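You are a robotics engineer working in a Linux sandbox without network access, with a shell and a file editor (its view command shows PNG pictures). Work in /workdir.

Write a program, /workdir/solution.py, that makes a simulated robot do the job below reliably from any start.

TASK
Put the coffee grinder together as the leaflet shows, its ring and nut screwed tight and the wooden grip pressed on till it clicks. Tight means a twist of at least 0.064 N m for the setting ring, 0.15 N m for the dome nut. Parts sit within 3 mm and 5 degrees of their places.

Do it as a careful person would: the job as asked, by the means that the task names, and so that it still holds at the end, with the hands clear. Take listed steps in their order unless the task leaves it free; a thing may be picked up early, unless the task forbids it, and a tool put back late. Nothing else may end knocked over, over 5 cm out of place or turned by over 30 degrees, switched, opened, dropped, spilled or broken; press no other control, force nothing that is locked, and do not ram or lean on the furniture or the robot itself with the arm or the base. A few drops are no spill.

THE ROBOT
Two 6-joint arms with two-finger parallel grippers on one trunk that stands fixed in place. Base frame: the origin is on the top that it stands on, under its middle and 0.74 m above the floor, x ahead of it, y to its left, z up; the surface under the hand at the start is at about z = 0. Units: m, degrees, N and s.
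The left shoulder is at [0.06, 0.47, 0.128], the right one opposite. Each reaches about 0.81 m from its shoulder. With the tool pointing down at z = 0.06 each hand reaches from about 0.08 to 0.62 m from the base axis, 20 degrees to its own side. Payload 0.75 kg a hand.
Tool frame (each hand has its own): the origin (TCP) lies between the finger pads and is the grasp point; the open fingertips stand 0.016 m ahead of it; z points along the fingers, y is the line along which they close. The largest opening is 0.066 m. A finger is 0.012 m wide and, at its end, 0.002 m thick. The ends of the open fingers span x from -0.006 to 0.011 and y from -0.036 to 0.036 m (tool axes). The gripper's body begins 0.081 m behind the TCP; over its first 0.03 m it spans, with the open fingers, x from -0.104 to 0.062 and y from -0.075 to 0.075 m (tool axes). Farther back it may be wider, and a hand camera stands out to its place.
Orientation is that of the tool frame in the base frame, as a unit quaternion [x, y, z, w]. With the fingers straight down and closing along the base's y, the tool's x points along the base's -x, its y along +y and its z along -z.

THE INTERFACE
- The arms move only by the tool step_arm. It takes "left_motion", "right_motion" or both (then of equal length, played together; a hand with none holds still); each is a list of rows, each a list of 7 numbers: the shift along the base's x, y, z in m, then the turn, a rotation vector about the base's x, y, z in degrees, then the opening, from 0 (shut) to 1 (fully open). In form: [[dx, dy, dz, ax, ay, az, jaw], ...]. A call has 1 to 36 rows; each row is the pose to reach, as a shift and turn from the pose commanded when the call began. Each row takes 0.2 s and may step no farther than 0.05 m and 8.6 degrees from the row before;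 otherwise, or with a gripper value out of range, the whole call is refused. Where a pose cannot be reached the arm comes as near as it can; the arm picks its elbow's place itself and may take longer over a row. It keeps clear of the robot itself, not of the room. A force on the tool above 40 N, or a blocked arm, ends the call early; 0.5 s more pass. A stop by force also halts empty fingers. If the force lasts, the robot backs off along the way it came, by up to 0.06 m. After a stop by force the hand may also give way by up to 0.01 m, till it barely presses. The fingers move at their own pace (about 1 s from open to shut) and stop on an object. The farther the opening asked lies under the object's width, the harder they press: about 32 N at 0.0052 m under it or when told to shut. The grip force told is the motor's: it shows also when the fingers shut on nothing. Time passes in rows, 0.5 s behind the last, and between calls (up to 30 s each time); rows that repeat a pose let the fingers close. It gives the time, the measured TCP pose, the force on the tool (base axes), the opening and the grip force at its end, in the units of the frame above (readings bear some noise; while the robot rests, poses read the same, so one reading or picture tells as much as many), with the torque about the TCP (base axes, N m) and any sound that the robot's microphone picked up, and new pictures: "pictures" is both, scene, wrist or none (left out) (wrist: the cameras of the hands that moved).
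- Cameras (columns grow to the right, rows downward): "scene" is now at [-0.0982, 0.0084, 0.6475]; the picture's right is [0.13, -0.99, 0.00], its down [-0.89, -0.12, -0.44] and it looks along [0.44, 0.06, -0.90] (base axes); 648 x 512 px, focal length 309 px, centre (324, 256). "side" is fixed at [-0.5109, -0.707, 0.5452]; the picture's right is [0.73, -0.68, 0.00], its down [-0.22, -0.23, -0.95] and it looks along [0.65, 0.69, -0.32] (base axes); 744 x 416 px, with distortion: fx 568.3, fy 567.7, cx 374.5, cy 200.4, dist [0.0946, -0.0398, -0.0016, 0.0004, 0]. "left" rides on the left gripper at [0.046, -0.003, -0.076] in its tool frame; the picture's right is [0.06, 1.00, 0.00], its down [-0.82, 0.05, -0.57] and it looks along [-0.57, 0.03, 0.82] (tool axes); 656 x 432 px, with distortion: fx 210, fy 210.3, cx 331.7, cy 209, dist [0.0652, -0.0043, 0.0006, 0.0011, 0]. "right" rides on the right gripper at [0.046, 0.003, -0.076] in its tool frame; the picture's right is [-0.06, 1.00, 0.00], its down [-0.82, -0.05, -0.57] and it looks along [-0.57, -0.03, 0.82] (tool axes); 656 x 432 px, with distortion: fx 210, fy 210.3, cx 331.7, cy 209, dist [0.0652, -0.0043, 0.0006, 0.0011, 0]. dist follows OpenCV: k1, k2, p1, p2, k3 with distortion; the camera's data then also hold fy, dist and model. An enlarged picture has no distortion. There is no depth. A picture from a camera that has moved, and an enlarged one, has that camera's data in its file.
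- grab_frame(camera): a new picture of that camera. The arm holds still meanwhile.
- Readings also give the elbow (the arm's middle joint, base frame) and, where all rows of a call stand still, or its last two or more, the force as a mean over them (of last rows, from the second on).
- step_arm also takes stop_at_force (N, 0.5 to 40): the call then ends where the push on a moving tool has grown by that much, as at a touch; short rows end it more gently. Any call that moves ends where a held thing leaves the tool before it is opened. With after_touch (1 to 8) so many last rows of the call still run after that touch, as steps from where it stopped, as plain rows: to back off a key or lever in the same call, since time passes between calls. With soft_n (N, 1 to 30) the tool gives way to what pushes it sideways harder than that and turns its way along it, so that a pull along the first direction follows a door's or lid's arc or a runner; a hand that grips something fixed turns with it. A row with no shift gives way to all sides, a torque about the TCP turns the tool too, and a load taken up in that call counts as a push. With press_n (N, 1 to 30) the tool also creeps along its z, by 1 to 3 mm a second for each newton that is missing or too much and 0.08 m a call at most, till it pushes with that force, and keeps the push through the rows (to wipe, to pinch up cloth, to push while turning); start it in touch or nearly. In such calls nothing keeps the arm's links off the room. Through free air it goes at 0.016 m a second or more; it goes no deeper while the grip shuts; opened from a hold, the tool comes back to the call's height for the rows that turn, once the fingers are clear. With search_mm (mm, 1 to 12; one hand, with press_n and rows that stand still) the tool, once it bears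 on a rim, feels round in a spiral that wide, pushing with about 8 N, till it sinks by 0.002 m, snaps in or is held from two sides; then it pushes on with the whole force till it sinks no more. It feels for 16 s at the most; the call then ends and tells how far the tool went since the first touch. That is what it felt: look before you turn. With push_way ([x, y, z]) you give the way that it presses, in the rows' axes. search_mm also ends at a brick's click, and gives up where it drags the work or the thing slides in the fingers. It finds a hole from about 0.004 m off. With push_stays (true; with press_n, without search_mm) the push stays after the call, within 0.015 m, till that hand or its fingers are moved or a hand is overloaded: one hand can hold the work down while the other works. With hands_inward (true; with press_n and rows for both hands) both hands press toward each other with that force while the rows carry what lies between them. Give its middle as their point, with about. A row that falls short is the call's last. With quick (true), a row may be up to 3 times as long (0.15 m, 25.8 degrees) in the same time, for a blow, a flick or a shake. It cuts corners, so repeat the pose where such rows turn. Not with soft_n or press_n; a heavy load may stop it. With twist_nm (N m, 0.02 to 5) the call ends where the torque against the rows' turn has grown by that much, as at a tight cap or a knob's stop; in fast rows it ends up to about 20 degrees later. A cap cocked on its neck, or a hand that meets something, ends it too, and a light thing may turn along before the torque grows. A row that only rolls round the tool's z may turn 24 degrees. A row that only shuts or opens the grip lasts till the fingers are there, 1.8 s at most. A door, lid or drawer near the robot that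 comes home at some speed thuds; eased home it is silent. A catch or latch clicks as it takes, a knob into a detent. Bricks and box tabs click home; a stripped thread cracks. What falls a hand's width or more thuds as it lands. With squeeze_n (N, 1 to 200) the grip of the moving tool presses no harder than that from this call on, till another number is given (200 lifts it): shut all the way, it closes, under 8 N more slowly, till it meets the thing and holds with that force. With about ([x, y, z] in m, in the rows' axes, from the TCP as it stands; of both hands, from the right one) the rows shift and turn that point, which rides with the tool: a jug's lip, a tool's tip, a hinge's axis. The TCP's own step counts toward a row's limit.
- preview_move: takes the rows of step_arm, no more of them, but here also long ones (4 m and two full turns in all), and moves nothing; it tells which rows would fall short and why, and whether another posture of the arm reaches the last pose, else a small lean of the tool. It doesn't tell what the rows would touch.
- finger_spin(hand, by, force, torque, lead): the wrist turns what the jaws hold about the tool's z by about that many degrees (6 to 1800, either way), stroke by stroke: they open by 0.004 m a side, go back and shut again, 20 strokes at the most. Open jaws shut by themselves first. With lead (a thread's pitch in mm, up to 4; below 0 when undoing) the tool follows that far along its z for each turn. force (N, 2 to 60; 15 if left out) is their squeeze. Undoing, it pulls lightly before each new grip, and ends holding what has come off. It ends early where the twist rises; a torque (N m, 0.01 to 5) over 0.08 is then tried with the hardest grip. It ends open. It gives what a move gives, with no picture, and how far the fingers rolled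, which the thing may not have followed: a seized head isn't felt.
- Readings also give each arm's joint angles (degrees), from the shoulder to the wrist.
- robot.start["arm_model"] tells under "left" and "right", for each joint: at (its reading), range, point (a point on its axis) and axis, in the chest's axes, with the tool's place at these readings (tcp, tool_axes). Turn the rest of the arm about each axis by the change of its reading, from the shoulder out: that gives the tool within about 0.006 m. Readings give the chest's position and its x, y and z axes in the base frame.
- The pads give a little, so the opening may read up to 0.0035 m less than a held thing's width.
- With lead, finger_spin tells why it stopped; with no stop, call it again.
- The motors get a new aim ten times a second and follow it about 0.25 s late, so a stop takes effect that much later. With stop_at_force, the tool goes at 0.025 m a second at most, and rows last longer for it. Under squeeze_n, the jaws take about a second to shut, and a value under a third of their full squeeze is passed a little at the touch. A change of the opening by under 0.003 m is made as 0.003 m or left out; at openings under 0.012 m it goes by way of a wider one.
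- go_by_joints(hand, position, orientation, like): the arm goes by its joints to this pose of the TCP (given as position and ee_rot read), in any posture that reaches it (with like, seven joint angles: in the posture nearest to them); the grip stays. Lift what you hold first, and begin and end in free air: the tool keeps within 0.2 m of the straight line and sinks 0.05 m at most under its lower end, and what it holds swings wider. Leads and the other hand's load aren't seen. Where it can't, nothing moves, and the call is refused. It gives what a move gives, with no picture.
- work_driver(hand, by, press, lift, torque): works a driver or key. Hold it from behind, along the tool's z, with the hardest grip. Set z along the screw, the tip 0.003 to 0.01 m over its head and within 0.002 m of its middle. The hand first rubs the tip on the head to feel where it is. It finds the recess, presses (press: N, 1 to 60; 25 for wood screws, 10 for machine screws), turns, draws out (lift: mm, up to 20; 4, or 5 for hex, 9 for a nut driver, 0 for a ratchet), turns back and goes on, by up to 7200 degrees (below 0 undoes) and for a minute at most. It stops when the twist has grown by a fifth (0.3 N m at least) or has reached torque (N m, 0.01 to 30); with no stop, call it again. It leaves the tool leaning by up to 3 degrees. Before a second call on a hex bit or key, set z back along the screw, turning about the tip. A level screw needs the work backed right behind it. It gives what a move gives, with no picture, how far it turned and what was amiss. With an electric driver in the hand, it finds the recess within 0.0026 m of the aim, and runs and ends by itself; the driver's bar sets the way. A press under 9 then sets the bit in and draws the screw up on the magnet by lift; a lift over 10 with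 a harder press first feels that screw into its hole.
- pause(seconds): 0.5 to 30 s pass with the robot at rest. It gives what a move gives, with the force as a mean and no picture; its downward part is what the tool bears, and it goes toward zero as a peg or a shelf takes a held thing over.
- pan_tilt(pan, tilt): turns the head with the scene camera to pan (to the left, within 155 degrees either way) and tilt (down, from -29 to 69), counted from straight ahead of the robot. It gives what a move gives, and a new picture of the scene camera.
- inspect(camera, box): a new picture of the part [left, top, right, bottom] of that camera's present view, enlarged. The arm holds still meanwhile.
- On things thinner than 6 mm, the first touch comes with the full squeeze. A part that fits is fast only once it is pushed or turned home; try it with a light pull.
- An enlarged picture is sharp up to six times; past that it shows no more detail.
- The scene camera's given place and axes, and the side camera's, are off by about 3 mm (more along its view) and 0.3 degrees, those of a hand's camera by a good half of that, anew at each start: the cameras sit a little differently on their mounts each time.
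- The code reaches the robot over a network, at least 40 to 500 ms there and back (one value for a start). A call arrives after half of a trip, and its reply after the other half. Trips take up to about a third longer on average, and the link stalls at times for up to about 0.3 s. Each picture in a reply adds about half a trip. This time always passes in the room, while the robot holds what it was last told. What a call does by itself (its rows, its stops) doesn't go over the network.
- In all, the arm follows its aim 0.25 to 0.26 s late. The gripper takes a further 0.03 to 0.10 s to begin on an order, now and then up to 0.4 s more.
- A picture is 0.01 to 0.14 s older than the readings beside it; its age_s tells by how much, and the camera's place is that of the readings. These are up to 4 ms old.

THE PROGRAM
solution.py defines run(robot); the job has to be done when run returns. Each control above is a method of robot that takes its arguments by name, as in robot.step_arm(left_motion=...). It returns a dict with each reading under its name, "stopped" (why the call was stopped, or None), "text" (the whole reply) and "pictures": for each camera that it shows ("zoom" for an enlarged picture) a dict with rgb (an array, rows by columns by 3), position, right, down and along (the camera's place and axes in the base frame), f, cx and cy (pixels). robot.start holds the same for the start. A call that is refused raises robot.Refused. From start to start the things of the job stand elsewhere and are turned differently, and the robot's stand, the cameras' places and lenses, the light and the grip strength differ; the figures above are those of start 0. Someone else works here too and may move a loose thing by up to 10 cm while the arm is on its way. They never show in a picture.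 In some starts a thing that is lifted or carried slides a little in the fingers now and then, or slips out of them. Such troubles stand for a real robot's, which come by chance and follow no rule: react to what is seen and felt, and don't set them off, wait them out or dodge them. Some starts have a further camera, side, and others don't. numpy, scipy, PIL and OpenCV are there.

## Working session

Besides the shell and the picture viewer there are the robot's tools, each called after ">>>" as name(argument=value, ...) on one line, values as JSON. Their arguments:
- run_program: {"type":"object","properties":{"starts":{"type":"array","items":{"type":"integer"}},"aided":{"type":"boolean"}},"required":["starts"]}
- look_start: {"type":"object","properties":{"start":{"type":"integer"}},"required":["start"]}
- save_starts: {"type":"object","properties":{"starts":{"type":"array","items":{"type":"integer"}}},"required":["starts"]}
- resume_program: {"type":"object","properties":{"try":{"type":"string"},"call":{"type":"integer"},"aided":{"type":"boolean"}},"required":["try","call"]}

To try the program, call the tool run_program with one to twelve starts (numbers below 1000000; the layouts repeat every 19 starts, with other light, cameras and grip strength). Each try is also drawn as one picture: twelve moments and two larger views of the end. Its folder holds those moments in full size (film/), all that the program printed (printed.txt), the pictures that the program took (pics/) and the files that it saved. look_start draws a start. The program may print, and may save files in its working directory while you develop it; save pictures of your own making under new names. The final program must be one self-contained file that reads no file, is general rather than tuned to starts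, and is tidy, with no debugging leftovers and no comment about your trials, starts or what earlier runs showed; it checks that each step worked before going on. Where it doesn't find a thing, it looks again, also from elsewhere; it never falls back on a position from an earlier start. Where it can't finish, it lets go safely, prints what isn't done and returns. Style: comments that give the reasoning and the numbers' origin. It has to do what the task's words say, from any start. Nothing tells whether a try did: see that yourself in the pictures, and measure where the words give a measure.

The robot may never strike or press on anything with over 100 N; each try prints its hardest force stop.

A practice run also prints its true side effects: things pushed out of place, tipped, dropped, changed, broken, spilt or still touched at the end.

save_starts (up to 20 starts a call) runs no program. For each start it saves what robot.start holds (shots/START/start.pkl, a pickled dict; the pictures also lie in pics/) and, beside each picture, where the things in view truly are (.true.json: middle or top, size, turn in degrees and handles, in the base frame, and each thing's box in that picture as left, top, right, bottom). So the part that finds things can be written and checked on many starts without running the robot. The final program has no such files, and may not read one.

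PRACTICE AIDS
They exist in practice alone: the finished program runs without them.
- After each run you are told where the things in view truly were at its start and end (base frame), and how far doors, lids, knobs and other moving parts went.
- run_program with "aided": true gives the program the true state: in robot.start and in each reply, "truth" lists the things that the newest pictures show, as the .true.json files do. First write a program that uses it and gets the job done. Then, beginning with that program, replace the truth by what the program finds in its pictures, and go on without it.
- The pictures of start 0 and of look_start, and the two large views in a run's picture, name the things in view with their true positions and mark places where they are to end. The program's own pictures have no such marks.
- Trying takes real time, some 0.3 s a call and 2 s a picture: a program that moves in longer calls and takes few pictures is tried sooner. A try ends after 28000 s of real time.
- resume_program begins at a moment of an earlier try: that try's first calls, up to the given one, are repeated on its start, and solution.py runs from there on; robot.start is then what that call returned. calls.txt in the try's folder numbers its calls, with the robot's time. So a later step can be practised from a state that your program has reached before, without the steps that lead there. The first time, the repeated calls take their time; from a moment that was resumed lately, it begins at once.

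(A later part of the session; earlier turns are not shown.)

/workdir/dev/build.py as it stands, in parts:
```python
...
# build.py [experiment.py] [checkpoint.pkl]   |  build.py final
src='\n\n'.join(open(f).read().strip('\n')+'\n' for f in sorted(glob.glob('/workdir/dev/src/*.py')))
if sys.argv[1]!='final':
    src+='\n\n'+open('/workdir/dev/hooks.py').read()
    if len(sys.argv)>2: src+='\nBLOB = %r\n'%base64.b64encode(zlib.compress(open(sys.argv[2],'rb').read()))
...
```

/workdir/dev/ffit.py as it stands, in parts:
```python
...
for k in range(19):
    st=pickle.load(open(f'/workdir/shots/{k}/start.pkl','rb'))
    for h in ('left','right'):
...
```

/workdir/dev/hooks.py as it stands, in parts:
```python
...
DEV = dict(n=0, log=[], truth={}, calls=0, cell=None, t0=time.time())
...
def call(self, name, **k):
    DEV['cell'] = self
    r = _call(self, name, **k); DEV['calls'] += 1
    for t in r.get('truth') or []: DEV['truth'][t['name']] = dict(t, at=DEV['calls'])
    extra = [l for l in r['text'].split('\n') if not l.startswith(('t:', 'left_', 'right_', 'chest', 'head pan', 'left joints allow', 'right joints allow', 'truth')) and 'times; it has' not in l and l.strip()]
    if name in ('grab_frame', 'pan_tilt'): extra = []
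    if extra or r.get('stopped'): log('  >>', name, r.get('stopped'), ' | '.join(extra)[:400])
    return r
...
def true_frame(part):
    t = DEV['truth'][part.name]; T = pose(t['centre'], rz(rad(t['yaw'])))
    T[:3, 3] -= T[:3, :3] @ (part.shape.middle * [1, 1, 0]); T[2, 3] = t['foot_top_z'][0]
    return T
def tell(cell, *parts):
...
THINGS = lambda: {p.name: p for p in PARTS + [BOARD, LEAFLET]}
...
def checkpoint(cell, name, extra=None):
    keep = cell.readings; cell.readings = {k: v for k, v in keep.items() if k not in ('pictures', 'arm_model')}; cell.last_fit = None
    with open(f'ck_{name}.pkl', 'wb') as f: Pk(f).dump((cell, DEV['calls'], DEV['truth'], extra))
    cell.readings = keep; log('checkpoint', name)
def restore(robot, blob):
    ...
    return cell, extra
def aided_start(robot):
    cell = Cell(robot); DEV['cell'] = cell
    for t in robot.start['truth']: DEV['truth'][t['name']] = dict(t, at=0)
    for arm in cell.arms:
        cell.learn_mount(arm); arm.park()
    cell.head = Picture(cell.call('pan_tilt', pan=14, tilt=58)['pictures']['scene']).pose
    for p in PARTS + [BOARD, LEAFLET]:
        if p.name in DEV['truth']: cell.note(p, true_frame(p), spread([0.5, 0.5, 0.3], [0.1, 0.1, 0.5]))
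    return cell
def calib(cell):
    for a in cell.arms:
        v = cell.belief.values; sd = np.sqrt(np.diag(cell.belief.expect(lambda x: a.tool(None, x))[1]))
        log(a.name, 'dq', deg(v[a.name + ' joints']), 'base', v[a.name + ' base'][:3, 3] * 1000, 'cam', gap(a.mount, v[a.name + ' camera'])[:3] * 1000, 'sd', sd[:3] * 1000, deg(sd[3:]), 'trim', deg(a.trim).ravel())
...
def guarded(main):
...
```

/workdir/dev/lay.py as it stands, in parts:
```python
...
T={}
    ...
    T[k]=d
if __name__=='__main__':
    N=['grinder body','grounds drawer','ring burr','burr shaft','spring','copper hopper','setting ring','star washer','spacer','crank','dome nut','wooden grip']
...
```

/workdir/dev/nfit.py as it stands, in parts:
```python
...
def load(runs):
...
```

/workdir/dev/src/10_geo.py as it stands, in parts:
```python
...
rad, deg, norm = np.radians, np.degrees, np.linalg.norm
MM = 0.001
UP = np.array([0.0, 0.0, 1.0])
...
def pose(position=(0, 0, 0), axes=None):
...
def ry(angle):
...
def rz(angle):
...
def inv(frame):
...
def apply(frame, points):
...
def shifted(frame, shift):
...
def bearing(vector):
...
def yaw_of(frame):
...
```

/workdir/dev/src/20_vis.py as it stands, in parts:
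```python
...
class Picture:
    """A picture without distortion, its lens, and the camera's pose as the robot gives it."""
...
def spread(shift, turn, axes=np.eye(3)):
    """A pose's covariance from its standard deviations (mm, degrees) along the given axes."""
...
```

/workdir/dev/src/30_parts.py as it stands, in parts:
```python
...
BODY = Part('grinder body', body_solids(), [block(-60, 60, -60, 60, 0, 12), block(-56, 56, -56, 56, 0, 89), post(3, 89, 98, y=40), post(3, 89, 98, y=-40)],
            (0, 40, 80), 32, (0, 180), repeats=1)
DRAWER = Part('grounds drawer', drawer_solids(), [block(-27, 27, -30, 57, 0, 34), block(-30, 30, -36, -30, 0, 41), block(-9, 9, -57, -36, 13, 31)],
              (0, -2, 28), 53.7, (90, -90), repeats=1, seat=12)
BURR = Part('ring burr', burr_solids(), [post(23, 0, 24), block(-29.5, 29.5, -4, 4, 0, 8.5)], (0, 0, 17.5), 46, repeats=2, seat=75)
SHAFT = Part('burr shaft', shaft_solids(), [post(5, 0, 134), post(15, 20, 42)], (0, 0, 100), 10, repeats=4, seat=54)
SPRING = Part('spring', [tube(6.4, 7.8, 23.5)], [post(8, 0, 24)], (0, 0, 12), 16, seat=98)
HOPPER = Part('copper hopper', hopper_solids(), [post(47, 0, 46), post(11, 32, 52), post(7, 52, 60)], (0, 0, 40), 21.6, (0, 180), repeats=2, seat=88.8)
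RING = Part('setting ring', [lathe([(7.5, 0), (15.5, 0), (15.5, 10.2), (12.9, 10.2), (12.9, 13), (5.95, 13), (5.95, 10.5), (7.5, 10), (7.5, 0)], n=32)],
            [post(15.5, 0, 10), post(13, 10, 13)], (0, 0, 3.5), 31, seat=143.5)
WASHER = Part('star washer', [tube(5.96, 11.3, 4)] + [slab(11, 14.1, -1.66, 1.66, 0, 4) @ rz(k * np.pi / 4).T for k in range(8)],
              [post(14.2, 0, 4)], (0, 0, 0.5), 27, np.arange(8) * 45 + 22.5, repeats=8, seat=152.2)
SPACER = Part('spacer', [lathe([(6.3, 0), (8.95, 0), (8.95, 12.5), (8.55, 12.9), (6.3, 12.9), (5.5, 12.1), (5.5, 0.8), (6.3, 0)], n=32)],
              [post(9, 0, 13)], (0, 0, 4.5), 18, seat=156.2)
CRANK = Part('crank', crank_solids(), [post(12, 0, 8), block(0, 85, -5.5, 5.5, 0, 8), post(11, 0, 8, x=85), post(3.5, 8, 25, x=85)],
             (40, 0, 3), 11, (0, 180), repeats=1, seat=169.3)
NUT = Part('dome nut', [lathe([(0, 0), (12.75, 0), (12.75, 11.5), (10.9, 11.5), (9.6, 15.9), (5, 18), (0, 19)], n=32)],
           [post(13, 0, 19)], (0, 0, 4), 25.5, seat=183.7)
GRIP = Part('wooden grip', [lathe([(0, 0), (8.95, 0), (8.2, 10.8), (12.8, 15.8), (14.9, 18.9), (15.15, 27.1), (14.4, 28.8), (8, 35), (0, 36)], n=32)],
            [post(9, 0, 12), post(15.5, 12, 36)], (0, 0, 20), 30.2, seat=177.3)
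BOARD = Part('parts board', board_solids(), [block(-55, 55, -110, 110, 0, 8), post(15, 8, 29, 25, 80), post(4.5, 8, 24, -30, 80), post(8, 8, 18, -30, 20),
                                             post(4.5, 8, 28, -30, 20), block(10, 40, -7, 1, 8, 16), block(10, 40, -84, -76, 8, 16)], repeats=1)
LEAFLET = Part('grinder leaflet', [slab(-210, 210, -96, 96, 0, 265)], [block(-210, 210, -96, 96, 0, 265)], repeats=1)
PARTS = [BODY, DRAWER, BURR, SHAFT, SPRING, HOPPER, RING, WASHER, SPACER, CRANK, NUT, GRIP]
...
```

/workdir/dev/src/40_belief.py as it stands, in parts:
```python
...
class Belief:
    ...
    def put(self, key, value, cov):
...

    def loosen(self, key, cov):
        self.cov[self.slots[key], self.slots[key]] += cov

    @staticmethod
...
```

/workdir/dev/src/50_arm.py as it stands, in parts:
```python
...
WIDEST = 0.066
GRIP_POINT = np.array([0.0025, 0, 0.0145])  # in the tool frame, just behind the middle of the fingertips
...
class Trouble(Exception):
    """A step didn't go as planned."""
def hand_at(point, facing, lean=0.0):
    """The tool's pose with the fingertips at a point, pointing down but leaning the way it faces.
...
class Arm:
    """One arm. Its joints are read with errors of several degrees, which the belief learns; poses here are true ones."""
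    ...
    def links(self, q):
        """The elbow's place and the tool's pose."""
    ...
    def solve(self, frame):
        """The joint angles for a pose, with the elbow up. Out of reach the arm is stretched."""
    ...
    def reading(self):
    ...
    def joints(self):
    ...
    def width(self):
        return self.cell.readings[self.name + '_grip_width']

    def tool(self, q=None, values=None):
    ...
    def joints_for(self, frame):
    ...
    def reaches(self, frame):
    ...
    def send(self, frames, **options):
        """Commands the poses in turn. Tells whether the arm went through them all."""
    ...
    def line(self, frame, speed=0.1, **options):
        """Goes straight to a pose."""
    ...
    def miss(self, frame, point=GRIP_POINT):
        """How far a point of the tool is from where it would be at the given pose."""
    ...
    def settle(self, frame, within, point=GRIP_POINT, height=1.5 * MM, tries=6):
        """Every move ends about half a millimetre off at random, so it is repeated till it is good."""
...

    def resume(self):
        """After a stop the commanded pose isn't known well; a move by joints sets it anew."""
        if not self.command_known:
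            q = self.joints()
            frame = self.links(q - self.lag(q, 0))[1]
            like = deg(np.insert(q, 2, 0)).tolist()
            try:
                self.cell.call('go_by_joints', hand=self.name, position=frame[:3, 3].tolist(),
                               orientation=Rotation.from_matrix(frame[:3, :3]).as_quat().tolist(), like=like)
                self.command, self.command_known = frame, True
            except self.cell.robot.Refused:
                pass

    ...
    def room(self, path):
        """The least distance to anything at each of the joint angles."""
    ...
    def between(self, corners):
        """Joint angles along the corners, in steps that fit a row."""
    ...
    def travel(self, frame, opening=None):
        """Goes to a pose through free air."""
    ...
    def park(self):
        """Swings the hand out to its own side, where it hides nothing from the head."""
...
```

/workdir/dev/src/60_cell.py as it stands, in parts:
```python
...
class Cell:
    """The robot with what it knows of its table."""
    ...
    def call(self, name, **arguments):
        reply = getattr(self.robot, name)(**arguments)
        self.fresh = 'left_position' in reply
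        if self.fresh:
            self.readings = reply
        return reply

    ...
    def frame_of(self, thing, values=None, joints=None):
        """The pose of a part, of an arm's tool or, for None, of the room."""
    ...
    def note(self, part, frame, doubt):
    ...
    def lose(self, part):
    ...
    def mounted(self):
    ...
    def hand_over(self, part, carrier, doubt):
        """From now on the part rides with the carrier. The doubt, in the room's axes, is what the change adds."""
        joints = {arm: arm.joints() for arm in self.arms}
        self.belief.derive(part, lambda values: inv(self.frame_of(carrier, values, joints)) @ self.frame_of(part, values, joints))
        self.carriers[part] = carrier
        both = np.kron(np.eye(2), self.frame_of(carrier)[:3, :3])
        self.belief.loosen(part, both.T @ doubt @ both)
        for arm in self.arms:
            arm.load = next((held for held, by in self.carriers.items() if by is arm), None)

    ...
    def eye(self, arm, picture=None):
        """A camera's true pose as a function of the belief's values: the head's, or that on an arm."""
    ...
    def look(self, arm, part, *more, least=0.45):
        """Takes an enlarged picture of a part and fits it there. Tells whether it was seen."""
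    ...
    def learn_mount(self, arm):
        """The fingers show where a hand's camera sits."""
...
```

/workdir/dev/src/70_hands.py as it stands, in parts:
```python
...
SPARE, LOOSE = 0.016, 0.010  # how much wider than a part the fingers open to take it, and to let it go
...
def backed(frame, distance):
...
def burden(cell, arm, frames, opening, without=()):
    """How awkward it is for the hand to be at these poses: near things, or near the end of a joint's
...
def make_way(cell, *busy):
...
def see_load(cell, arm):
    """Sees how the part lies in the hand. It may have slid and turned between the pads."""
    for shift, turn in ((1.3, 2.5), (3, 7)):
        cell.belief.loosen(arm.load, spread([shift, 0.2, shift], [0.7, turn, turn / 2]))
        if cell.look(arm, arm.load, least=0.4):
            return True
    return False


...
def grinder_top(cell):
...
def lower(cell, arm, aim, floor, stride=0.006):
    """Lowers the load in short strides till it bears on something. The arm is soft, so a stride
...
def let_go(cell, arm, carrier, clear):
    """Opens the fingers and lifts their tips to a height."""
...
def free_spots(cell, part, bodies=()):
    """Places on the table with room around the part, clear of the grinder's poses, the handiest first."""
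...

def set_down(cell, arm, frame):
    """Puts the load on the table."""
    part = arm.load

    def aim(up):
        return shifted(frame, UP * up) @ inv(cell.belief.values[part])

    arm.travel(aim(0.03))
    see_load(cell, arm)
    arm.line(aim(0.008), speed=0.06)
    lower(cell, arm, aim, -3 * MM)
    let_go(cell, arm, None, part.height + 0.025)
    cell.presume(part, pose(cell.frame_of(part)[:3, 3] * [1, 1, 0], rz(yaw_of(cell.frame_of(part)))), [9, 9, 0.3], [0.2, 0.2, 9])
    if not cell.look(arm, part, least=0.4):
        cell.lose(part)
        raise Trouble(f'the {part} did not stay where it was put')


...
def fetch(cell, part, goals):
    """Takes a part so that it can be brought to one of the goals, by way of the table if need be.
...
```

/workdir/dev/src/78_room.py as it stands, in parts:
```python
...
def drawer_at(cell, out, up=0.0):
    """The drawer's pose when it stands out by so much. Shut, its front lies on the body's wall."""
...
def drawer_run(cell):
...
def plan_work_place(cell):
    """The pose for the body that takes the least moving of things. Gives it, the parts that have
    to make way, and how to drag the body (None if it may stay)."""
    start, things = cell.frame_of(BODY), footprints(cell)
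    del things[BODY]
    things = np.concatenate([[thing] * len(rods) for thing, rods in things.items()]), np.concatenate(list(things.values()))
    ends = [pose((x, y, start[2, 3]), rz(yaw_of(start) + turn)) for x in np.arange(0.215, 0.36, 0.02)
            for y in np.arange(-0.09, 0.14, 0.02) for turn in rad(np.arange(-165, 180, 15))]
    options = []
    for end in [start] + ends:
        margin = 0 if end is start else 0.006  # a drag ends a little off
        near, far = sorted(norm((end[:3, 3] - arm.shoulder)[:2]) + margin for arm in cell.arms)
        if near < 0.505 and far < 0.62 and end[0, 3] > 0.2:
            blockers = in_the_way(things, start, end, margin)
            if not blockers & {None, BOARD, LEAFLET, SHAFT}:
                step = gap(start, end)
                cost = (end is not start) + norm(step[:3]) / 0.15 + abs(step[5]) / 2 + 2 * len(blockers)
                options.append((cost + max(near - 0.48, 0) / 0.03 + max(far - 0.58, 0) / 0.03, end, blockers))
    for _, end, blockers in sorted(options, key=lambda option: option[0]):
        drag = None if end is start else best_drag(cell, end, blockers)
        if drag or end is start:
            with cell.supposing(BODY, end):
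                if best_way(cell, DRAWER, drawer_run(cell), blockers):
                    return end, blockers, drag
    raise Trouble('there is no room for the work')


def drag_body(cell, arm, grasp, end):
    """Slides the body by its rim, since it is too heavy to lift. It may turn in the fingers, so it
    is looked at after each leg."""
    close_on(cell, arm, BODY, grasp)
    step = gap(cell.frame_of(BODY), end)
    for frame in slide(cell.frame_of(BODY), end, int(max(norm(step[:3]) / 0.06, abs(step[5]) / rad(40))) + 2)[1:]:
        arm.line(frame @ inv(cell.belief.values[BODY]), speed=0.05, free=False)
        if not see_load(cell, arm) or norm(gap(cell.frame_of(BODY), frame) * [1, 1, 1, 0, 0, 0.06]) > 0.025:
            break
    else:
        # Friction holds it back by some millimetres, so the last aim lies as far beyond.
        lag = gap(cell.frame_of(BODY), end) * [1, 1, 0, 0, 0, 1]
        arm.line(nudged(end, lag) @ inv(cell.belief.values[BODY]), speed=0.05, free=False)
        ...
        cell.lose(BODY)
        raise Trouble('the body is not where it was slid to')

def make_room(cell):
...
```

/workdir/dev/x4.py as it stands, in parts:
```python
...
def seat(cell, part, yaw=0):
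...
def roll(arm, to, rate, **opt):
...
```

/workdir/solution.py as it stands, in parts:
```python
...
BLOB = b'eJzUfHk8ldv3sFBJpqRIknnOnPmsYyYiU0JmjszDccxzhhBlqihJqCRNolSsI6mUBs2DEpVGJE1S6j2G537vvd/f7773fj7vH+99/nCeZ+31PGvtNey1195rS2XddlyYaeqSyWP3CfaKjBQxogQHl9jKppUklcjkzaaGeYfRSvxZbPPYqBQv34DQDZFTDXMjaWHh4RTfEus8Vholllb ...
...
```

```bash
cd /workdir/dev; python3 - <<'E'
def sub(p,a,b,n=1):
    s=open(p).read(); assert s.count(a)>=1,(p,a); open(p,'w').write(s.replace(a,b))
sub('src/78_room.py','{None, BOARD, LEAFLET, SHAFT}','{None, BOARD, LEAFLET, SHAFT, WASHER}')
sub('src/40_belief.py','''    def loosen(self, key, cov):
        self.cov[self.slots[key], self.slots[key]] += cov
''','''    def loosen(self, key, cov, pivot=(0, 0, 0)):
        """Adds doubt to a pose; its turns are about a point of the thing itself."""
        lever = np.eye(6)
        lever[:3, 3:] = np.cross(np.eye(3), self.values[key][:3, :3] @ pivot)
        self.cov[self.slots[key], self.slots[key]] += lever @ cov @ lever.T
''')
sub('src/70_hands.py','''    for shift, turn in ((1.3, 2.5), (3, 7)):
        cell.belief.loosen(arm.load, spread([shift, 0.2, shift], [0.7, turn, turn / 2]))
''','''    for shift, turn in ((1.3, [0.7, 2.5, 1.5]), (3, [1, 7, 6])):
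        cell.belief.loosen(arm.load, spread([shift, 0.2, shift], turn), arm.load.hold)
''')
sub('src/60_cell.py','self.belief.loosen(part, both.T @ doubt @ both)','self.belief.loosen(part, both.T @ doubt @ both, part.hold)')
sub('src/50_arm.py','''    def resume(self):''','''    def roll(self):
        return self.side * self.joints()[5]

    def turn(self, angle, **options):
        """Rolls the last joint alone, so that the hand stays where it is."""
        count = int(abs(angle) / rad(7)) + 1
        return self.send([self.command @ pose(axes=rz(each)) for each in np.linspace(0, angle, count + 1)[1:]] + [self.command @ pose(axes=rz(angle))], **options)

    def twist(self):
        """The torque against a clockwise turn, as the motors tell it."""
        return -np.dot(self.cell.readings[self.name + '_wrist_torque'], self.reading()[:3, 2])

    def resume(self):''')
import numpy as np
r=np.array([0,0,0.1]); w=np.array([0.01,0,0])
print(np.cross(np.eye(3), r)@w, np.cross(w,-r))
E
cat > src/80_steps.py <<'E'
# ---------------------------------------------------------------------------------------------
# The steps of the leaflet
# ---------------------------------------------------------------------------------------------

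TAIL = 0.085  # from the crank's hub to its pin
# Where a part's aim lies at each try (mm, and degrees for a keyed part). The first two trust the pictures.
DITHER = [(0, 0, 0), (0, 0, 1), (1.2, 0, -1), (-0.6, 1, 2), (-0.6, -1, -2), (0, 0, 0)]


def see_body(cell, arm):
    if not cell.look(arm, BODY) and not cell.look(None, BODY):
        cell.lose(BODY)
        raise Trouble('the body is not where it was')


def put_drawer_in(cell):
    make_room(cell)
    arm, _ = fetch(cell, DRAWER, drawer_run(cell))

    def aim(out, up=0.0, aside=0.0):
        return drawer_at(cell, out, up + 0.5 * MM) @ pose((aside, 0, 0)) @ inv(cell.belief.values[DRAWER])

    def standing_out():
        return -(inv(drawer_at(cell, 0)) @ cell.frame_of(DRAWER) @ (*DRAWER.hold, 1) - (*DRAWER.hold, 1))[1]

    # The drawer's back is over the body's base plate from 98 mm out, and meets the opening at 86 mm.
    arm.travel(aim(0.105, 0.03))
    see_load(cell, arm)
    see_body(cell, arm)
    arm.line(aim(0.092, 0.008), speed=0.05)
    for aside, _, _ in DITHER:
        see_load(cell, arm)
        arm.line(aim(0.091, aside=aside * MM), speed=0.03, free=False)
        arm.settle(aim(0.091, aside=aside * MM), 0.6 * MM, apply(cell.belief.values[DRAWER], (0, 0.056, 0)), 0.8 * MM)
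        for out in (0.085, 0.079, 0.07, 0.058, 0.047):
            arm.line(aim(out, aside=aside * MM), speed=0.03, free=False)
            if standing_out() > out + 3.5 * MM:
                break
        if standing_out() < 0.06:
            break
        arm.line(aim(0.093, 0.003), speed=0.03, free=False)
        cell.belief.loosen(BODY, spread([1.5, 1.5, 0], [0, 0, 1.5]))
        see_body(cell, arm)
    else:
        raise Trouble('the drawer does not go into its opening')
    grasp, out = inv(cell.belief.values[DRAWER]), standing_out()
    cell.hand_over(DRAWER, BODY, spread([0.7, 2, 2], [3, 0.5, 1]))
    arm.grip(WIDEST)
    arm.line(shifted(arm.tool(), UP * 0.035 - cell.frame_of(BODY)[:3, 1] * 0.03), speed=0.06)
    shut_drawer(cell, arm, grasp, out)


def shut_drawer(cell, arm, grasp, out):
    """Pushes on the knob with the fingertips nearly shut."""
    pusher = shifted(grasp, (0, -0.0565 - 0.006, 0.02) - apply(grasp, GRIP_POINT))
    arm.grip(0.005)
    arm.line(drawer_at(cell, out + 0.01, 0.03) @ pusher)
    arm.line(drawer_at(cell, out + 0.01) @ pusher, speed=0.06)
    for out in (0.025, 0.01, *np.arange(0.002, -0.012, -0.003)):
        arm.line(drawer_at(cell, out) @ pusher, speed=0.04, free=False)
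        if out < 0 and arm.miss(drawer_at(cell, out) @ pusher) @ cell.frame_of(BODY)[:3, 1] < -3.5 * MM:
            break
    arm.line(drawer_at(cell, 0.012) @ pusher)
    arm.opening = WIDEST
    arm.line(drawer_at(cell, 0.04, 0.035) @ pusher)
    cell.belief.loosen(BODY, spread([1, 3, 0], [0, 0, 1.5], cell.frame_of(BODY)))
    cell.belief.put(DRAWER, inv(cell.frame_of(BODY)) @ drawer_at(cell, 0), spread([0.6, 1, 0.3], 0.4))
    see_body(cell, arm)
    cell.look(arm, DRAWER)


def seat_of(cell, part, yaw, up=0.0):
    """A part's pose on its way down to its seat. Up high it is centred on the shaft's tip, since the
    shaft may lean till the hopper holds it; lower down on the body's axis."""
    if part is GRIP:
        return pose(apply(cell.frame_of(CRANK), (TAIL, 0, 0.008)) + UP * up, rz(yaw))
    body = cell.frame_of(BODY)
    place = apply(body, (0, 0, part.seat + up))
    if SHAFT in cell.mounted():
        tip = apply(cell.frame_of(SHAFT), (0, 0, SHAFT.height))
        place[:2] += (tip - place)[:2] * np.clip((part.seat + up - HOPPER.seat) / 0.06, 0, 1)
    return pose(place, rz(yaw_of(cell.frame_of(SHAFT) if part is CRANK else body) + yaw))


def put_on(cell, part, marks, yaws=None, free=0.0, floor=-4 * MM, within=3 * MM):
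    """Takes a part and lowers it onto its seat. The marks are the parts by which it is aimed; it
    comes down by the height called free below the grinder's top before it can meet anything.
    Gives the arm, which still holds it."""
    clear = grinder_top(cell) - seat_of(cell, part, 0)[2, 3]
    goals = {yaw: [seat_of(cell, part, yaw, up) for up in (0, clear + 0.018)] for yaw in (part.yaws if yaws is None else yaws)}
    arm, yaw = fetch(cell, part, goals)
    dither = np.zeros(3)

    def aim(up):
        turn = dither[2] * {CRANK: rad(9), BURR: rad(1.5), HOPPER: rad(1)}.get(part, 0)
        return shifted(seat_of(cell, part, yaw + turn, up), dither * [MM, MM, 0]) @ inv(cell.belief.values[part])

    # It first stops short of the axis, where the camera sees past the part.
    hover = shifted(aim(clear + 0.016), -0.02 * aim(0)[:3, 0] * [1, 1, 0])
    arm.travel(hover if arm.reaches(hover) else aim(clear + 0.016))
    up = clear - free + 0.004
    for attempt, dither in enumerate(np.array(DITHER)):
        if not see_load(cell, arm):
            raise Trouble(f'the {part} has turned in the fingers')
        see_body(cell, arm)
        for mark in marks:
            cell.look(arm, mark)
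        if not attempt and free:
            arm.line(aim(clear + 0.008))
        arm.line(aim(up), speed=0.05, free=not attempt)
        arm.settle(aim(up), 0.7 * MM, cell.belief.values[part][:3, 3], tries=4)
        lower(cell, arm, aim, floor)
        see_load(cell, arm)
        up = (cell.frame_of(part) - seat_of(cell, part, yaw))[2, 3]
        if up < within:
            return arm
        up += 0.006
        arm.line(aim(up), speed=0.03, free=False)
        cell.belief.loosen(BODY, spread([0.5, 0.5, 0], [0, 0, 0.5]))
        if SHAFT in cell.mounted():
            cell.belief.loosen(SHAFT, spread(0, [0.3, 0.3, 10] if HOPPER in cell.mounted() else [1.5, 1.5, 10]))
    arm.line(aim(clear + 0.012), speed=0.05, free=False)
    raise Trouble(f'the {part} does not go down onto its seat')


def leave_on(cell, arm, shift=0.6, lean=0.6):
    """Lets a part go on its seat, which centres it to within so many mm and degrees, and sees that it stays."""
    part = arm.load
    let_go(cell, arm, BODY, max(grinder_top(cell), cell.frame_of(part)[2, 3] + part.height) + 0.012)
    cell.belief.put(part, pose(UP * part.seat, rz(yaw_of(cell.belief.values[part]))), spread([shift, shift, 0.7], [lean, lean, 3]))
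    if not cell.look(arm, part, least=0.35) and not cell.look(None, part, least=0.35):
        cell.doubted(part)


def put_burr_in(cell):
    leave_on(cell, put_on(cell, BURR, [], free=0.009))


def put_shaft_in(cell):
    leave_on(cell, put_on(cell, SHAFT, [BURR], free=0.019), lean=1.5)


def put_spring_on(cell):
    leave_on(cell, put_on(cell, SPRING, [SHAFT]), shift=1, lean=1.5)


def put_hopper_on(cell):
    leave_on(cell, put_on(cell, HOPPER, [SHAFT], free=0.03), shift=0.4, lean=0.3)
    cell.belief.put(SHAFT, pose(UP * SHAFT.seat, rz(yaw_of(cell.belief.values[SHAFT]))), spread(0.4, [0.25, 0.25, 15]))


def put_ring_on(cell):
    leave_on(cell, put_on(cell, RING, [SHAFT]))


def put_washer_on(cell):
    leave_on(cell, put_on(cell, WASHER, [SHAFT]))


def put_spacer_on(cell):
    leave_on(cell, put_on(cell, SPACER, [SHAFT]))


def put_crank_on(cell):
    """Of the square's four ways it takes one in which the other hand can hold the crank for the nut."""
    cell.belief.loosen(SHAFT, spread(0, [0, 0, 30]))
    arm = nearest_arm(cell)
    make_way(cell, arm)
    arm.travel(on_axis(arm, apply(cell.frame_of(SHAFT), (0, 0, SHAFT.height + 0.012)), 0) @ pose((-0.025, 0, 0)), WIDEST)
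    cell.look(arm, SHAFT)
    yaws = [yaw for yaw in SHAFT.yaws if best_hold(cell, seat_of(cell, CRANK, yaw))]
    arm = put_on(cell, CRANK, [SHAFT], yaws or SHAFT.yaws, floor=-1 * MM)
    let_go(cell, arm, BODY, grinder_top(cell) + 0.02)
    see_crank(cell, arm)


def see_crank(cell, arm):
    """A loose crank may swing round with the shaft, and droop by 13 degrees at its tail."""
    yaw = yaw_of(cell.belief.values[CRANK])
    scores = []
    for droop in rad([0, 6, 12]):
        cell.belief.put(CRANK, pose(UP * CRANK.seat, rz(yaw) @ ry(droop)), spread([0.7, 0.7, 1], [2, 2.5, 8], rz(yaw)))
        if cell.look(arm, CRANK, least=0.5):
            return
    cell.doubted(CRANK)


def put_nut_on(cell):
    leave_on(cell, put_on(cell, NUT, [SHAFT]), lean=1.5)


# Screwing

STROKE = rad(140)  # the last joint rolls this far to either side


def nearest_arm(cell):
    return min(cell.arms, key=lambda arm: norm(arm.shoulder - cell.frame_of(BODY)[:3, 3]))


def on_axis(arm, point, roll):
    """The tool pointing down with its tips at a point and its last joint at the given angle. The axis
    of that joint passes a millimetre beside the point, so that the part lies well on the pads."""
    frame = pose(point + UP * GRIP_POINT[2], ry(np.pi))
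    return frame @ pose(axes=rz(roll - arm.side * arm.joints_for(frame)[5])) @ pose((-MM, 0, 0))


def wind(arm, tight):
    """One clockwise stroke. Tells whether the twist has come to the tight one."""
    while arm.roll() < STROKE - rad(8):
        if arm.turn(STROKE - arm.roll(), twist_nm=0.08):
            break
        # That stop also comes by chance, so the twist is felt in small steps.
        twists = []
        while arm.roll() < STROKE + rad(15) and (len(twists) < 4 or max(twists[-3:]) > 0.08):
            arm.turn(rad(3))
            twists.append(arm.twist())
            if len(twists) > 1 and min(twists[-2:]) > tight:
                return True
    return False


def screw_down(cell, arm, part, home, tight, squeeze):
    """Turns a part down its thread, stroke by stroke, till it is tight at the height called home."""
    def aim(up, roll=-STROKE):
        return on_axis(arm, apply(cell.frame_of(part), part.hold + UP * up), roll)

    arm.travel(aim(grinder_top(cell) + 0.012 - cell.frame_of(part)[2, 3]), part.width + LOOSE)
    cell.look(arm, part)
    for _ in range(14):
        arm.line(aim(0), speed=0.05)
        arm.settle(aim(0), MM, (0, 0, GRIP_POINT[2]), MM, tries=4)
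        arm.grip(0, squeeze)
        arm.send([shifted(arm.command, -UP * 3 * MM)])  # the thread draws the part down by a millimetre a stroke
        is_tight = wind(arm, tight)
        arm.grip(part.width + LOOSE)
        arm.resume()
        arm.follow(arm.between([arm.joints(), arm.joints_for(aim(MM, arm.roll() if is_tight else -STROKE))]))
        cell.belief.loosen(part, spread([0.2, 0.2, 1], [0.5, 0.5, 0]))
        cell.look(arm, part, least=0.35)
        if is_tight and cell.belief.values[part][2, 3] < home + 2 * MM:
            cell.belief.put(part, pose(UP * home), spread([0.5, 0.5, 0.4], 0.4))
            return
        if is_tight:
            arm.follow(arm.between([arm.joints(), arm.joints_for(aim(MM))]))
    raise Trouble(f'the {part} does not come tight')


def rise(cell, arm):
    arm.line(shifted(arm.tool(), UP * (grinder_top(cell) + 0.015 - apply(arm.tool(), GRIP_POINT)[2])), speed=0.07)


def tighten_ring(cell):
    arm = nearest_arm(cell)
    make_way(cell, arm)
    screw_down(cell, arm, RING, 0.1392, tight=0.14, squeeze=18)
    rise(cell, arm)


def best_hold(cell, crank):
    """How one hand can hold the crank's tail from the side while the other turns the nut over it.
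    Gives both arms and the holding tool's pose on the crank, or None."""
    options = []
    for turner, holder in itertools.permutations(cell.arms):
        rolls = [on_axis(turner, apply(cell.frame_of(BODY), UP * NUT.seat), roll) for roll in np.linspace(-STROKE, STROKE, 9)]
        cost = burden(cell, turner, [rolls[4], shifted(rolls[4], UP * 0.03)], NUT.width + LOOSE, PARTS)
        swept = np.concatenate([turner.balls(turner.joints_for(each), NUT.width + LOOSE)[-40:] for each in rolls])
        for lean, skew in itertools.product(rad([-70, 70, -60, -80]), rad([0, 15, -15, 30, -30])):
            hold = backed(hand_at(np.array([TAIL, 0, 0.004]), np.pi * (lean > 0) + skew, lean), -0.004)
            frames = [crank @ hold, shifted(crank @ hold, -UP * 0.02), backed(crank @ hold, 0.04)]
            total = cost + burden(cell, holder, frames, 0.04, (CRANK,)) + abs(skew)
            if total < np.inf:
                balls = holder.balls(holder.joints_for(frames[0]), 0.022)
                apart = np.min(norm(balls[:, None, :3] - swept[:, :3], axis=2) - balls[:, 3:] - swept[:, 3])
                options += [(total + max(0.03 - apart, 0) * 100, turner, holder, hold)] * bool(apart > 0.008)
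    return min(options, key=lambda option: option[0])[1:] if options else None


def level_crank(cell):
    return pose(apply(cell.frame_of(BODY), UP * CRANK.seat), rz(yaw_of(cell.frame_of(CRANK))))


def tighten_nut(cell):
    """The shaft turns freely, so the other hand holds the crank, level, against the twist."""
    way = best_hold(cell, level_crank(cell))
    if not way:
        raise Trouble('no hand can hold the crank')
    turner, holder, hold = way

    def at_tail():
        return shifted(level_crank(cell) @ hold, apply(cell.frame_of(CRANK), (TAIL, 0, 0.004)) - apply(level_crank(cell), (TAIL, 0, 0.004)))

    make_way(cell, holder)
    holder.travel(backed(at_tail(), 0.04), 0.04)
    see_crank(cell, holder)
    holder.line(at_tail(), speed=0.05)
    holder.settle(at_tail(), 2 * MM)
    holder.grip(0, 15)
    if not 0.016 < holder.width() < 0.025:
        raise Trouble('the fingers missed the crank')
    goal = level_crank(cell) @ hold
    holder.line(goal, speed=0.04, free=False)
    holder.line(shifted(goal, -UP * holder.miss(goal)[2]), speed=0.04, free=False)
    cell.belief.put(CRANK, inv(cell.frame_of(BODY)) @ level_crank(cell), spread(0.7, [1, 2, 2]))
    screw_down(cell, turner, NUT, 0.1773, tight=0.23, squeeze=200)
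    rise(cell, turner)
    holder.grip(0.04)
    holder.line(backed(holder.tool(), 0.04), speed=0.06)
    holder.park()


STEPS = [('drawer in', put_drawer_in), ('ring burr in', put_burr_in), ('shaft in', put_shaft_in), ('spring on', put_spring_on),
         ('hopper on', put_hopper_on), ('setting ring on', put_ring_on), ('setting ring tight', tighten_ring), ('washer on', put_washer_on),
         ('spacer on', put_spacer_on), ('crank on', put_crank_on), ('dome nut on', put_nut_on), ('dome nut tight', tighten_nut)]
E
cat > src/90_run.py <<'E'
# ---------------------------------------------------------------------------------------------
# The whole job
# ---------------------------------------------------------------------------------------------

def calibrate(cell, arm):
    """Looks at the nearest big thing from three sides, which tells the errors of the wrist's joints."""
    thing = min((BODY, BOARD), key=lambda part: norm(cell.frame_of(part)[:3, 3] - arm.shoulder) - 0.2 * (part is BODY))
    place = cell.frame_of(thing)[:3, 3]
    heading = bearing(place - arm.shoulder)
    for facing, lean in rad([(0, 25), (90, 0), (-90, 0)]):
        frames = [hand_at(place - rz(heading) @ (back, 0, 0) + UP * 0.17, heading + facing, lean) for back in np.arange(0, 0.2, 0.02)]
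        frames = [frame for frame in frames if burden(cell, arm, [frame, shifted(frame, -UP * 0.02)], WIDEST) < 1]
        if frames:
            arm.travel(frames[0], WIDEST)
            if not cell.look(arm, thing, least=0.65):
                cell.lose(thing)
                raise Trouble(f'the {thing} is not where it was')


def prepare(cell):
    for arm in cell.arms:
        make_way(cell, arm)
        calibrate(cell, arm)


def free_hands(cell):
    """After trouble: puts down what the hands hold, and takes them out of the way."""
    for arm in cell.arms:
        arm.resume()
        if arm.load and arm.load is not BODY:
            part = arm.load
            frames = (pose(spot, rz(yaw)) for spot in free_spots(cell, part) for yaw in np.arange(0, 6, 0.5))
            back = inv(cell.belief.values[part])
            set_down(cell, arm, next(frame for frame in frames if burden(
                cell, arm, [shifted(frame, UP * up) @ back for up in (0.003, 0.03)], part.width + LOOSE) < 1))
        elif arm.width() < WIDEST - 0.004:
            if arm.load:
                cell.hand_over(BODY, None, spread(3, 3))
            arm.grip(arm.width() + LOOSE)
            arm.line(backed(arm.tool(), 0.03), speed=0.06)
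    make_way(cell)


def attempt(cell, step):
    """Does a step, sorting things out and beginning it anew after trouble."""
    troubled = False
    for tries_left in range(5, -1, -1):
        try:
            if troubled:
                free_hands(cell)
                find_lost(cell)
            return step(cell)
        except Trouble as trouble:
            print(f'Trouble: {trouble}.')
            troubled = True
            if not tries_left:
                raise


def run(robot):
    cell, left_to_do = Cell(robot), list(STEPS)
    try:
        for arm in cell.arms:
            cell.learn_mount(arm)
        attempt(cell, survey)
        attempt(cell, prepare)
        while left_to_do:
            attempt(cell, left_to_do[0][1])
            del left_to_do[0]
        make_way(cell)
        print('The grinder is put together.')
    except (Trouble, robot.Refused):
        with contextlib.suppress(Trouble, robot.Refused):
            free_hands(cell)
        print('Not done:', ', '.join(name for name, _ in left_to_do))
E
python3 - <<'E'
p='/workdir/dev/hooks.py'; s=open(p).read()
s=s.replace("and 'times; it has' not in l and l.strip()]","and 'times; it has' not in l and 'stops so far' not in l and l.strip()]")
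s=s.replace("' | '.join(extra)[:400])","' | '.join(l for l in extra if l != r.get('stopped'))[:400])")
a=s.index('def aided_start'); b=s.index('def calib(')
s=s[:a]+'''def true_note(cell, p):
    t = DEV['truth'][p.name]
    if t['tilt'] > 25: log('FALLEN', t); raise RuntimeError('fallen part')
    cell.note(p, true_frame(p), spread([0.5, 0.5, 0.3], [0.1, 0.1, 0.5]) if t['tilt'] < 1 else spread([1, 1, 3], [5, 5, 1]))
def aided_survey(cell):
    make_way(cell)
    cell.head = Picture(cell.call('pan_tilt', pan=14, tilt=58)['pictures']['scene']).pose
    for p in PARTS + [BOARD, LEAFLET]:
        if p.name in DEV['truth']: true_note(cell, p)
    cl = []
    for n, t in DEV['truth'].items():
        if n not in THINGS() and 'size' in t:
            h = np.abs(rz(rad(t['yaw']))) @ t['size'] / 2 + 0.01; cl.append(np.r_[t['centre'], h, 0])
    cell.clutter = np.array(cl).reshape(-1, 7)
    cell.look(None, BODY)
def aided_find(cell):
    cell.call('grab_frame', camera='scene')
    for p in PARTS + [BOARD]:
        if p not in cell.carriers or cell.carriers[p] is None and norm(true_frame(p)[:2, 3] - cell.frame_of(p)[:2, 3]) > 0.01: log('found', p, DEV['truth'][p.name]); true_note(cell, p)
def doubted(self, part): log('DOUBTED', part)
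Cell.doubted = doubted
def traced(name, after=None, before=None):
    f = globals()[name]
    def g(*a, **k):
        log('--', name, *[x for x in a if isinstance(x, (Part, Arm))])
        if before: before(*a, **k)
        try: r = f(*a, **k)
        except Trouble as t:
            if not hasattr(t, 'told'): t.told = 1; log('TROUBLE', t)
            raise
        if after: after(r, *a, **k)
        return r
    globals()[name] = g
def brief(f): return f"{(f[:3, 3] * 1000).round(0)} yaw {deg(yaw_of(f)):.0f}"
def tool_text(f): return f"lean {deg(np.arctan2(-f[2, 0], -f[2, 2])):.0f} facing {deg(bearing(f[:3, 1])) - 90:.0f}"
traced('close_on', before=lambda cell, arm, part, grasp: log('   grasp', tool_text(cell.frame_of(part) @ grasp)), after=lambda r, cell, arm, part, grasp: tell(cell, part))
traced('move_aside'); traced('set_down'); traced('free_hands'); traced('shut_drawer'); traced('screw_down')
traced('drag_body', after=lambda r, cell, *a: tell(cell, BODY))
traced('plan_work_place', after=lambda r, cell: log('   plan', brief(cell.frame_of(BODY)), '->', brief(r[0]), r[1], r[2] and r[2][0]))
traced('lower', after=lambda r, cell, arm, *a, **k: log('   lowered to', round(r * 1000, 1)))
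traced('put_on', after=lambda r, cell, part, *a, **k: tell(cell, part))
traced('see_crank', after=lambda r, cell, arm: tell(cell, CRANK))
traced('wind', after=lambda r, arm, tight: log('   tight' if r else '   not tight', round(deg(arm.roll()))))
_turn = Arm.turn
def turn(self, angle, **k):
    r = _turn(self, angle, **k); log(f"  turn {deg(angle):.0f} -> {deg(self.roll()):.1f} lag {deg(self.side * (self.solve(self.command)[5] - self.joints()[5])):.2f} T {self.twist():.2f} F {self.cell.readings[self.name + '_contact_force']} at {(apply(self.tool(), (0, 0, 0.0145)) * 1000).round(1)} w {self.width() * 1000:.1f} {self.cell.readings[self.name + '_grip_force']}")
    return r
Arm.turn = turn
def dev_main(robot, last=None):
    if BLOB: cell, done = restore(robot, BLOB)
    else:
        cell, done = Cell(robot), 0; DEV['cell'] = cell
        for t in robot.start.get('truth') or []: DEV['truth'][t['name']] = dict(t, at=0)
        for arm in cell.arms: cell.learn_mount(arm)
    for k, (name, step) in enumerate([('survey', survey), ('prepare', prepare)] + STEPS):
        if k < done: continue
        log('=====', name); attempt(cell, step)
        if k == 1: calib(cell)
        if k > 1: tell(cell, *cell.mounted()[-1:])
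        checkpoint(cell, '%02d' % (k + 1), k + 1)
        if name == last: break
    return cell
'''+s[b:]
s=s.replace("log('checkpoint', name)","log('checkpoint', name, 'real', round(time.time() - DEV['t0']))")
open(p,'w').write(s)
E
cat > y1.py <<'E'
survey, find_lost = aided_survey, aided_find
run = guarded(dev_main)
E
cat > dry.py <<'E'
# kinematic dry run of the plan on the true layouts:  dry.py k...
import sys, glob, pickle, time
src = '\n\n'.join(open(f).read() for f in sorted(glob.glob('/workdir/dev/src/*.py')))
exec(compile(src, 'all.py', 'exec')); open('all.py', 'w').write(src)
from lay import T
np.set_printoptions(precision=1, suppress=True, linewidth=200)
class Robot:
    class Refused(Exception): pass
LOG = []
def log(*a): LOG.append(' '.join(str(x) for x in a))
def setq(arm, q):
    f = arm.links(q)[1]; r = arm.cell.readings
    r[arm.name + '_position'] = f[:3, 3]; r[arm.name + '_ee_rot'] = Rotation.from_matrix(f[:3, :3]).as_quat(); arm.command = f
W = {}
def follow(self, path, free=True, **k):
    q = path[-1]; cell = self.cell
    if self.load and self.load not in (BODY, DRAWER):
        f = self.tool(q) @ cell.belief.values[self.load]
        floor = self.load.seat if norm((f - cell.frame_of(BODY))[:2, 3]) < (0.01 if self.load is not GRIP else 0.09) else 0
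        if f[2, 3] < floor: q = self.joints_for(shifted(self.tool(q), UP * (floor - f[2, 3])))
    if free and len(path) > 3 and sys._getframe(1).f_code.co_name == 'travel':
        r = self.room(path).min()
        if r < 0.004: log(f'[tight {r * 1000:.0f} {sys._getframe(2).f_code.co_name}]')
    setq(self, q); W['rows'] = W.get('rows', 0) + len(path) + 5
    if self.opening > 0: cell.readings[self.name + '_grip_width'] = self.opening
    return True
def grip(self, opening, squeeze=200):
    self.opening = opening = min(opening, WIDEST); f = sys._getframe(1).f_locals
    self.cell.readings[self.name + '_grip_width'] = opening or (f['part'].width if 'part' in f else 0.021)
Arm.follow, Arm.grip, Arm.resume = follow, grip, lambda self: None
Arm.send = lambda self, frames, **k: setq(self, self.solve(frames[-1])) or True
Cell.look = lambda *a, **k: True
def wind(arm, tight):
    cell = arm.cell; p = NUT if NUT in cell.mounted() else RING; cell.belief.values[p][2, 3] -= 0.002
    return True
def traced(name, text):
    f = globals()[name]
    def g(*a, **k):
        t = time.time(); r = f(*a, **k); log(text(r, *a, **k)) ; return r
    globals()[name] = g
def brief(f): return f"({f[0, 3]:.2f},{f[1, 3]:.2f},{deg(yaw_of(f)):.0f})"
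_c = close_on
def close_on(cell, arm, part, grasp):
    log(f"{part.name.split()[-1]}:{arm.name[0]}{deg(np.arctan2(-grasp[2, 0], -grasp[2, 2])):.0f}".replace('-0', '0')); _c(cell, arm, part, grasp)
traced('set_down', lambda r, cell, arm, f: 'ASIDE' + brief(f))
traced('drag_body', lambda r, cell, arm, g, f: 'DRAG' + brief(f))
traced('best_hold', lambda r, cell, f: '-' if not r else f'h{r[1].name[0]}{deg(np.arctan2(-r[2][2, 0], -r[2][2, 2])):.0f}')
def true_frame(part, t):
    F = pose(t['centre'], rz(rad(t['yaw']))); F[:3, 3] -= F[:3, :3] @ (part.shape.middle * [1, 1, 0]); F[2, 3] = t['foot_top_z'][0] if not (part is CRANK and t['tilt']) else 0.008
    return F
def make(k):
    robot = Robot(); robot.start = pickle.load(open(f'/workdir/shots/{k}/start.pkl', 'rb')); cell = Cell(robot)
    names = {p.name: p for p in PARTS + [BOARD, LEAFLET]}; d = {**T[k], **EXTRA.get(k, {})}
    for n, t in d.items():
        if n in names: cell.note(names[n], true_frame(names[n], t), spread(0.1, 0.1))
    if BOARD not in cell.carriers: cell.note(BOARD, cell.frame_of(SHAFT) @ pose((-0.025, -0.08, -0.008)), spread(0.1, 0.1))
    cell.clutter = np.array([np.r_[t['centre'], np.abs(rz(rad(t['yaw']))) @ t['size'] / 2 + 0.01, 0] for n, t in d.items() if n not in names and 'size' in t]).reshape(-1, 7)
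    return cell
EXTRA = {}
if __name__ == '__main__':
  for k in map(int, sys.argv[1:]):
    LOG.clear(); W.clear(); t0 = time.time(); cell = make(k); log(brief(cell.frame_of(BODY)))
    try:
        make_way(cell); prepare(cell)
        for name, step in STEPS: step(cell)
    except Trouble as t: log('TROUBLE', t)
    print(k, ' '.join(LOG), f"| {W['rows'] * 0.2:.0f}s cpu {time.time() - t0:.0f}", flush=True)
E
python3 dry.py 4 16
```

```text
[0.    0.001 0.   ] [0.    0.001 0.   ]
4 (0.37,0.14,-82) spacer:l-15 ASIDE(0.14,0.12,90) crank:l0 ASIDE(0.38,0.56,-150) body:l0 DRAG(0.27,0.07,-22) drawer:l15 [tight 1 put_drawer_in] TROUBLE the left hand cannot go straight there | 143s cpu 13
16 (0.20,-0.01,126) body:r0 DRAG(0.21,-0.07,126) drawer:l-15 burr:l-15 shaft:r15 spring:r0 hopper:r30 ring:l15 washer:r0 spacer:r0 - hl-80 hl-70 - crank:r0 nut:r0 hl-80 | 471s cpu 8
```

```bash
cd /workdir/dev; export OMP_NUM_THREADS=1; (python3 dry.py 0 1 2 3 4 5 6 7 8 9 > d1.txt 2>&1 &  python3 dry.py 10 11 12 13 14 15 16 17 18 > d2.txt 2>&1; wait); cat d1.txt d2.txt
```

```text
0 (0.35,0.11,-63) body:l0 DRAG(0.31,0.07,-33) drawer:l-15 [tight 4 put_drawer_in] burr:l-15 shaft:r30 spring:r30 hopper:l15 ring:l0 washer:l15 spacer:r45 hr-70 hr-80 - - crank:l30 nut:l0 hr-80 | 470s cpu 10
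1 (0.33,0.19,117) TROUBLE there is no room for the work | 46s cpu 35
2 (0.28,0.04,-51) body:l0 DRAG(0.27,0.05,-141) drawer:l-15 burr:l0 shaft:r15 spring:r15 hopper:l0 ring:r-30 washer:r15 spacer:l15 hr-70 - - hr-70 crank:r-15 nut:r15 hr-70 | 508s cpu 11
3 (0.22,0.13,-86) TROUBLE there is no room for the work | 46s cpu 56
4 (0.37,0.14,-82) spacer:l-15 ASIDE(0.14,0.12,90) crank:l0 ASIDE(0.38,0.56,-150) body:l0 DRAG(0.27,0.07,-22) drawer:l15 [tight 1 put_drawer_in] TROUBLE the left hand cannot go straight there | 143s cpu 14
5 (0.32,0.03,-7) body:r0 DRAG(0.21,0.05,68) drawer:l15 TROUBLE the left hand cannot go straight there | 103s cpu 6
6 (0.27,0.02,-100) body:l0 DRAG(0.23,0.03,-145) drawer:l15 burr:l-15 shaft:r15 spring:r15 hopper:l0 ring:l0 washer:r15 spacer:r15 hr-80 - - - crank:r0 nut:r15 hr-80 | 479s cpu 11
7 (0.26,0.13,-19) spring:r0 ASIDE(0.34,0.02,150) body:l0 DRAG(0.21,0.09,-4) drawer:l-15 [tight -0 put_drawer_in] TROUBLE the left hand cannot go straight there | 122s cpu 9
8 (0.33,0.09,-15) body:l0 DRAG(0.31,0.07,-45) drawer:l15 TROUBLE the left hand cannot go straight there | 97s cpu 3
9 (0.32,0.08,-84) body:l0 DRAG(0.26,0.11,-144) drawer:l15 burr:l0 shaft:r30 spring:l15 hopper:l0 ring:l30 washer:l30 spacer:r30 hr-80 - - - crank:l0 nut:r30 hr-80 | 476s cpu 9
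10 (0.14,0.24,68) crank:r-15 ASIDE(0.12,-0.24,180) nut:l-15 ASIDE(0.16,-0.04,90) body:l0 DRAG(0.21,0.09,83) drawer:l-15 burr:l0 shaft:l30 spring:l0 hopper:l0 ring:l0 washer:l0 spacer:l0 hr-80 hr-80 - - crank:r-15 ASIDE(0.14,-0.24,-90) crank:r15 nut:r30 hr-80 | 495s cpu 10
11 (0.29,0.05,8) TROUBLE there is no room for the work | 49s cpu 42
12 (0.20,0.16,-178) nut:r0 ASIDE(0.34,0.02,120) body:l0 DRAG(0.21,0.07,-178) drawer:l30 burr:l0 shaft:r15 spring:l0 hopper:l0 ring:l15 washer:r15 spacer:l0 hr-80 - - - crank:r15 nut:l0 hr-80 | 500s cpu 7
13 (0.33,0.20,119) TROUBLE there is no room for the work | 42s cpu 1
14 (0.18,0.10,118) ring:l0 ASIDE(0.36,-0.02,-60) body:l0 DRAG(0.21,0.09,118) drawer:l-15 burr:l0 shaft:r30 spring:l0 hopper:l0 ring:l0 washer:l15 spacer:l15 hr-80 - - - crank:r15 nut:l0 hr-80 | 458s cpu 8
15 (0.20,0.21,178) spring:l-15 ASIDE(0.28,-0.04,-150) ring:r15 ASIDE(0.36,-0.06,-120) nut:r0 ASIDE(0.44,-0.08,-120) body:l0 DRAG(0.21,0.07,178) drawer:l15 burr:l0 shaft:r15 spring:l0 hopper:l0 ring:l15 washer:l15 spacer:l-15 hr-80 - - - TROUBLE neither hand can move the crank | 440s cpu 14
16 (0.20,-0.01,126) body:r0 DRAG(0.21,-0.07,126) drawer:l-15 burr:l-15 shaft:r15 spring:r0 hopper:r30 ring:l15 washer:r0 spacer:r0 - hl-80 hl-70 - crank:r0 nut:r0 hl-80 | 471s cpu 8
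17 (0.40,0.33,-29) burr:l-15 ASIDE(0.10,0.20,-30) hopper:l45 ASIDE(0.12,-0.20,-120) ring:r15 ASIDE(0.42,-0.06,0) body:l0 DRAG(0.21,0.09,1) drawer:l-15 TROUBLE the left hand finds no free way | 162s cpu 10
18 (0.31,0.08,34) body:l0 DRAG(0.29,0.03,-161) drawer:l45 burr:l0 shaft:r15 spring:r15 hopper:l15 ring:l0 washer:r15 spacer:r15 hr-80 - - - crank:r15 nut:r15 hr-80 | 481s cpu 14
```

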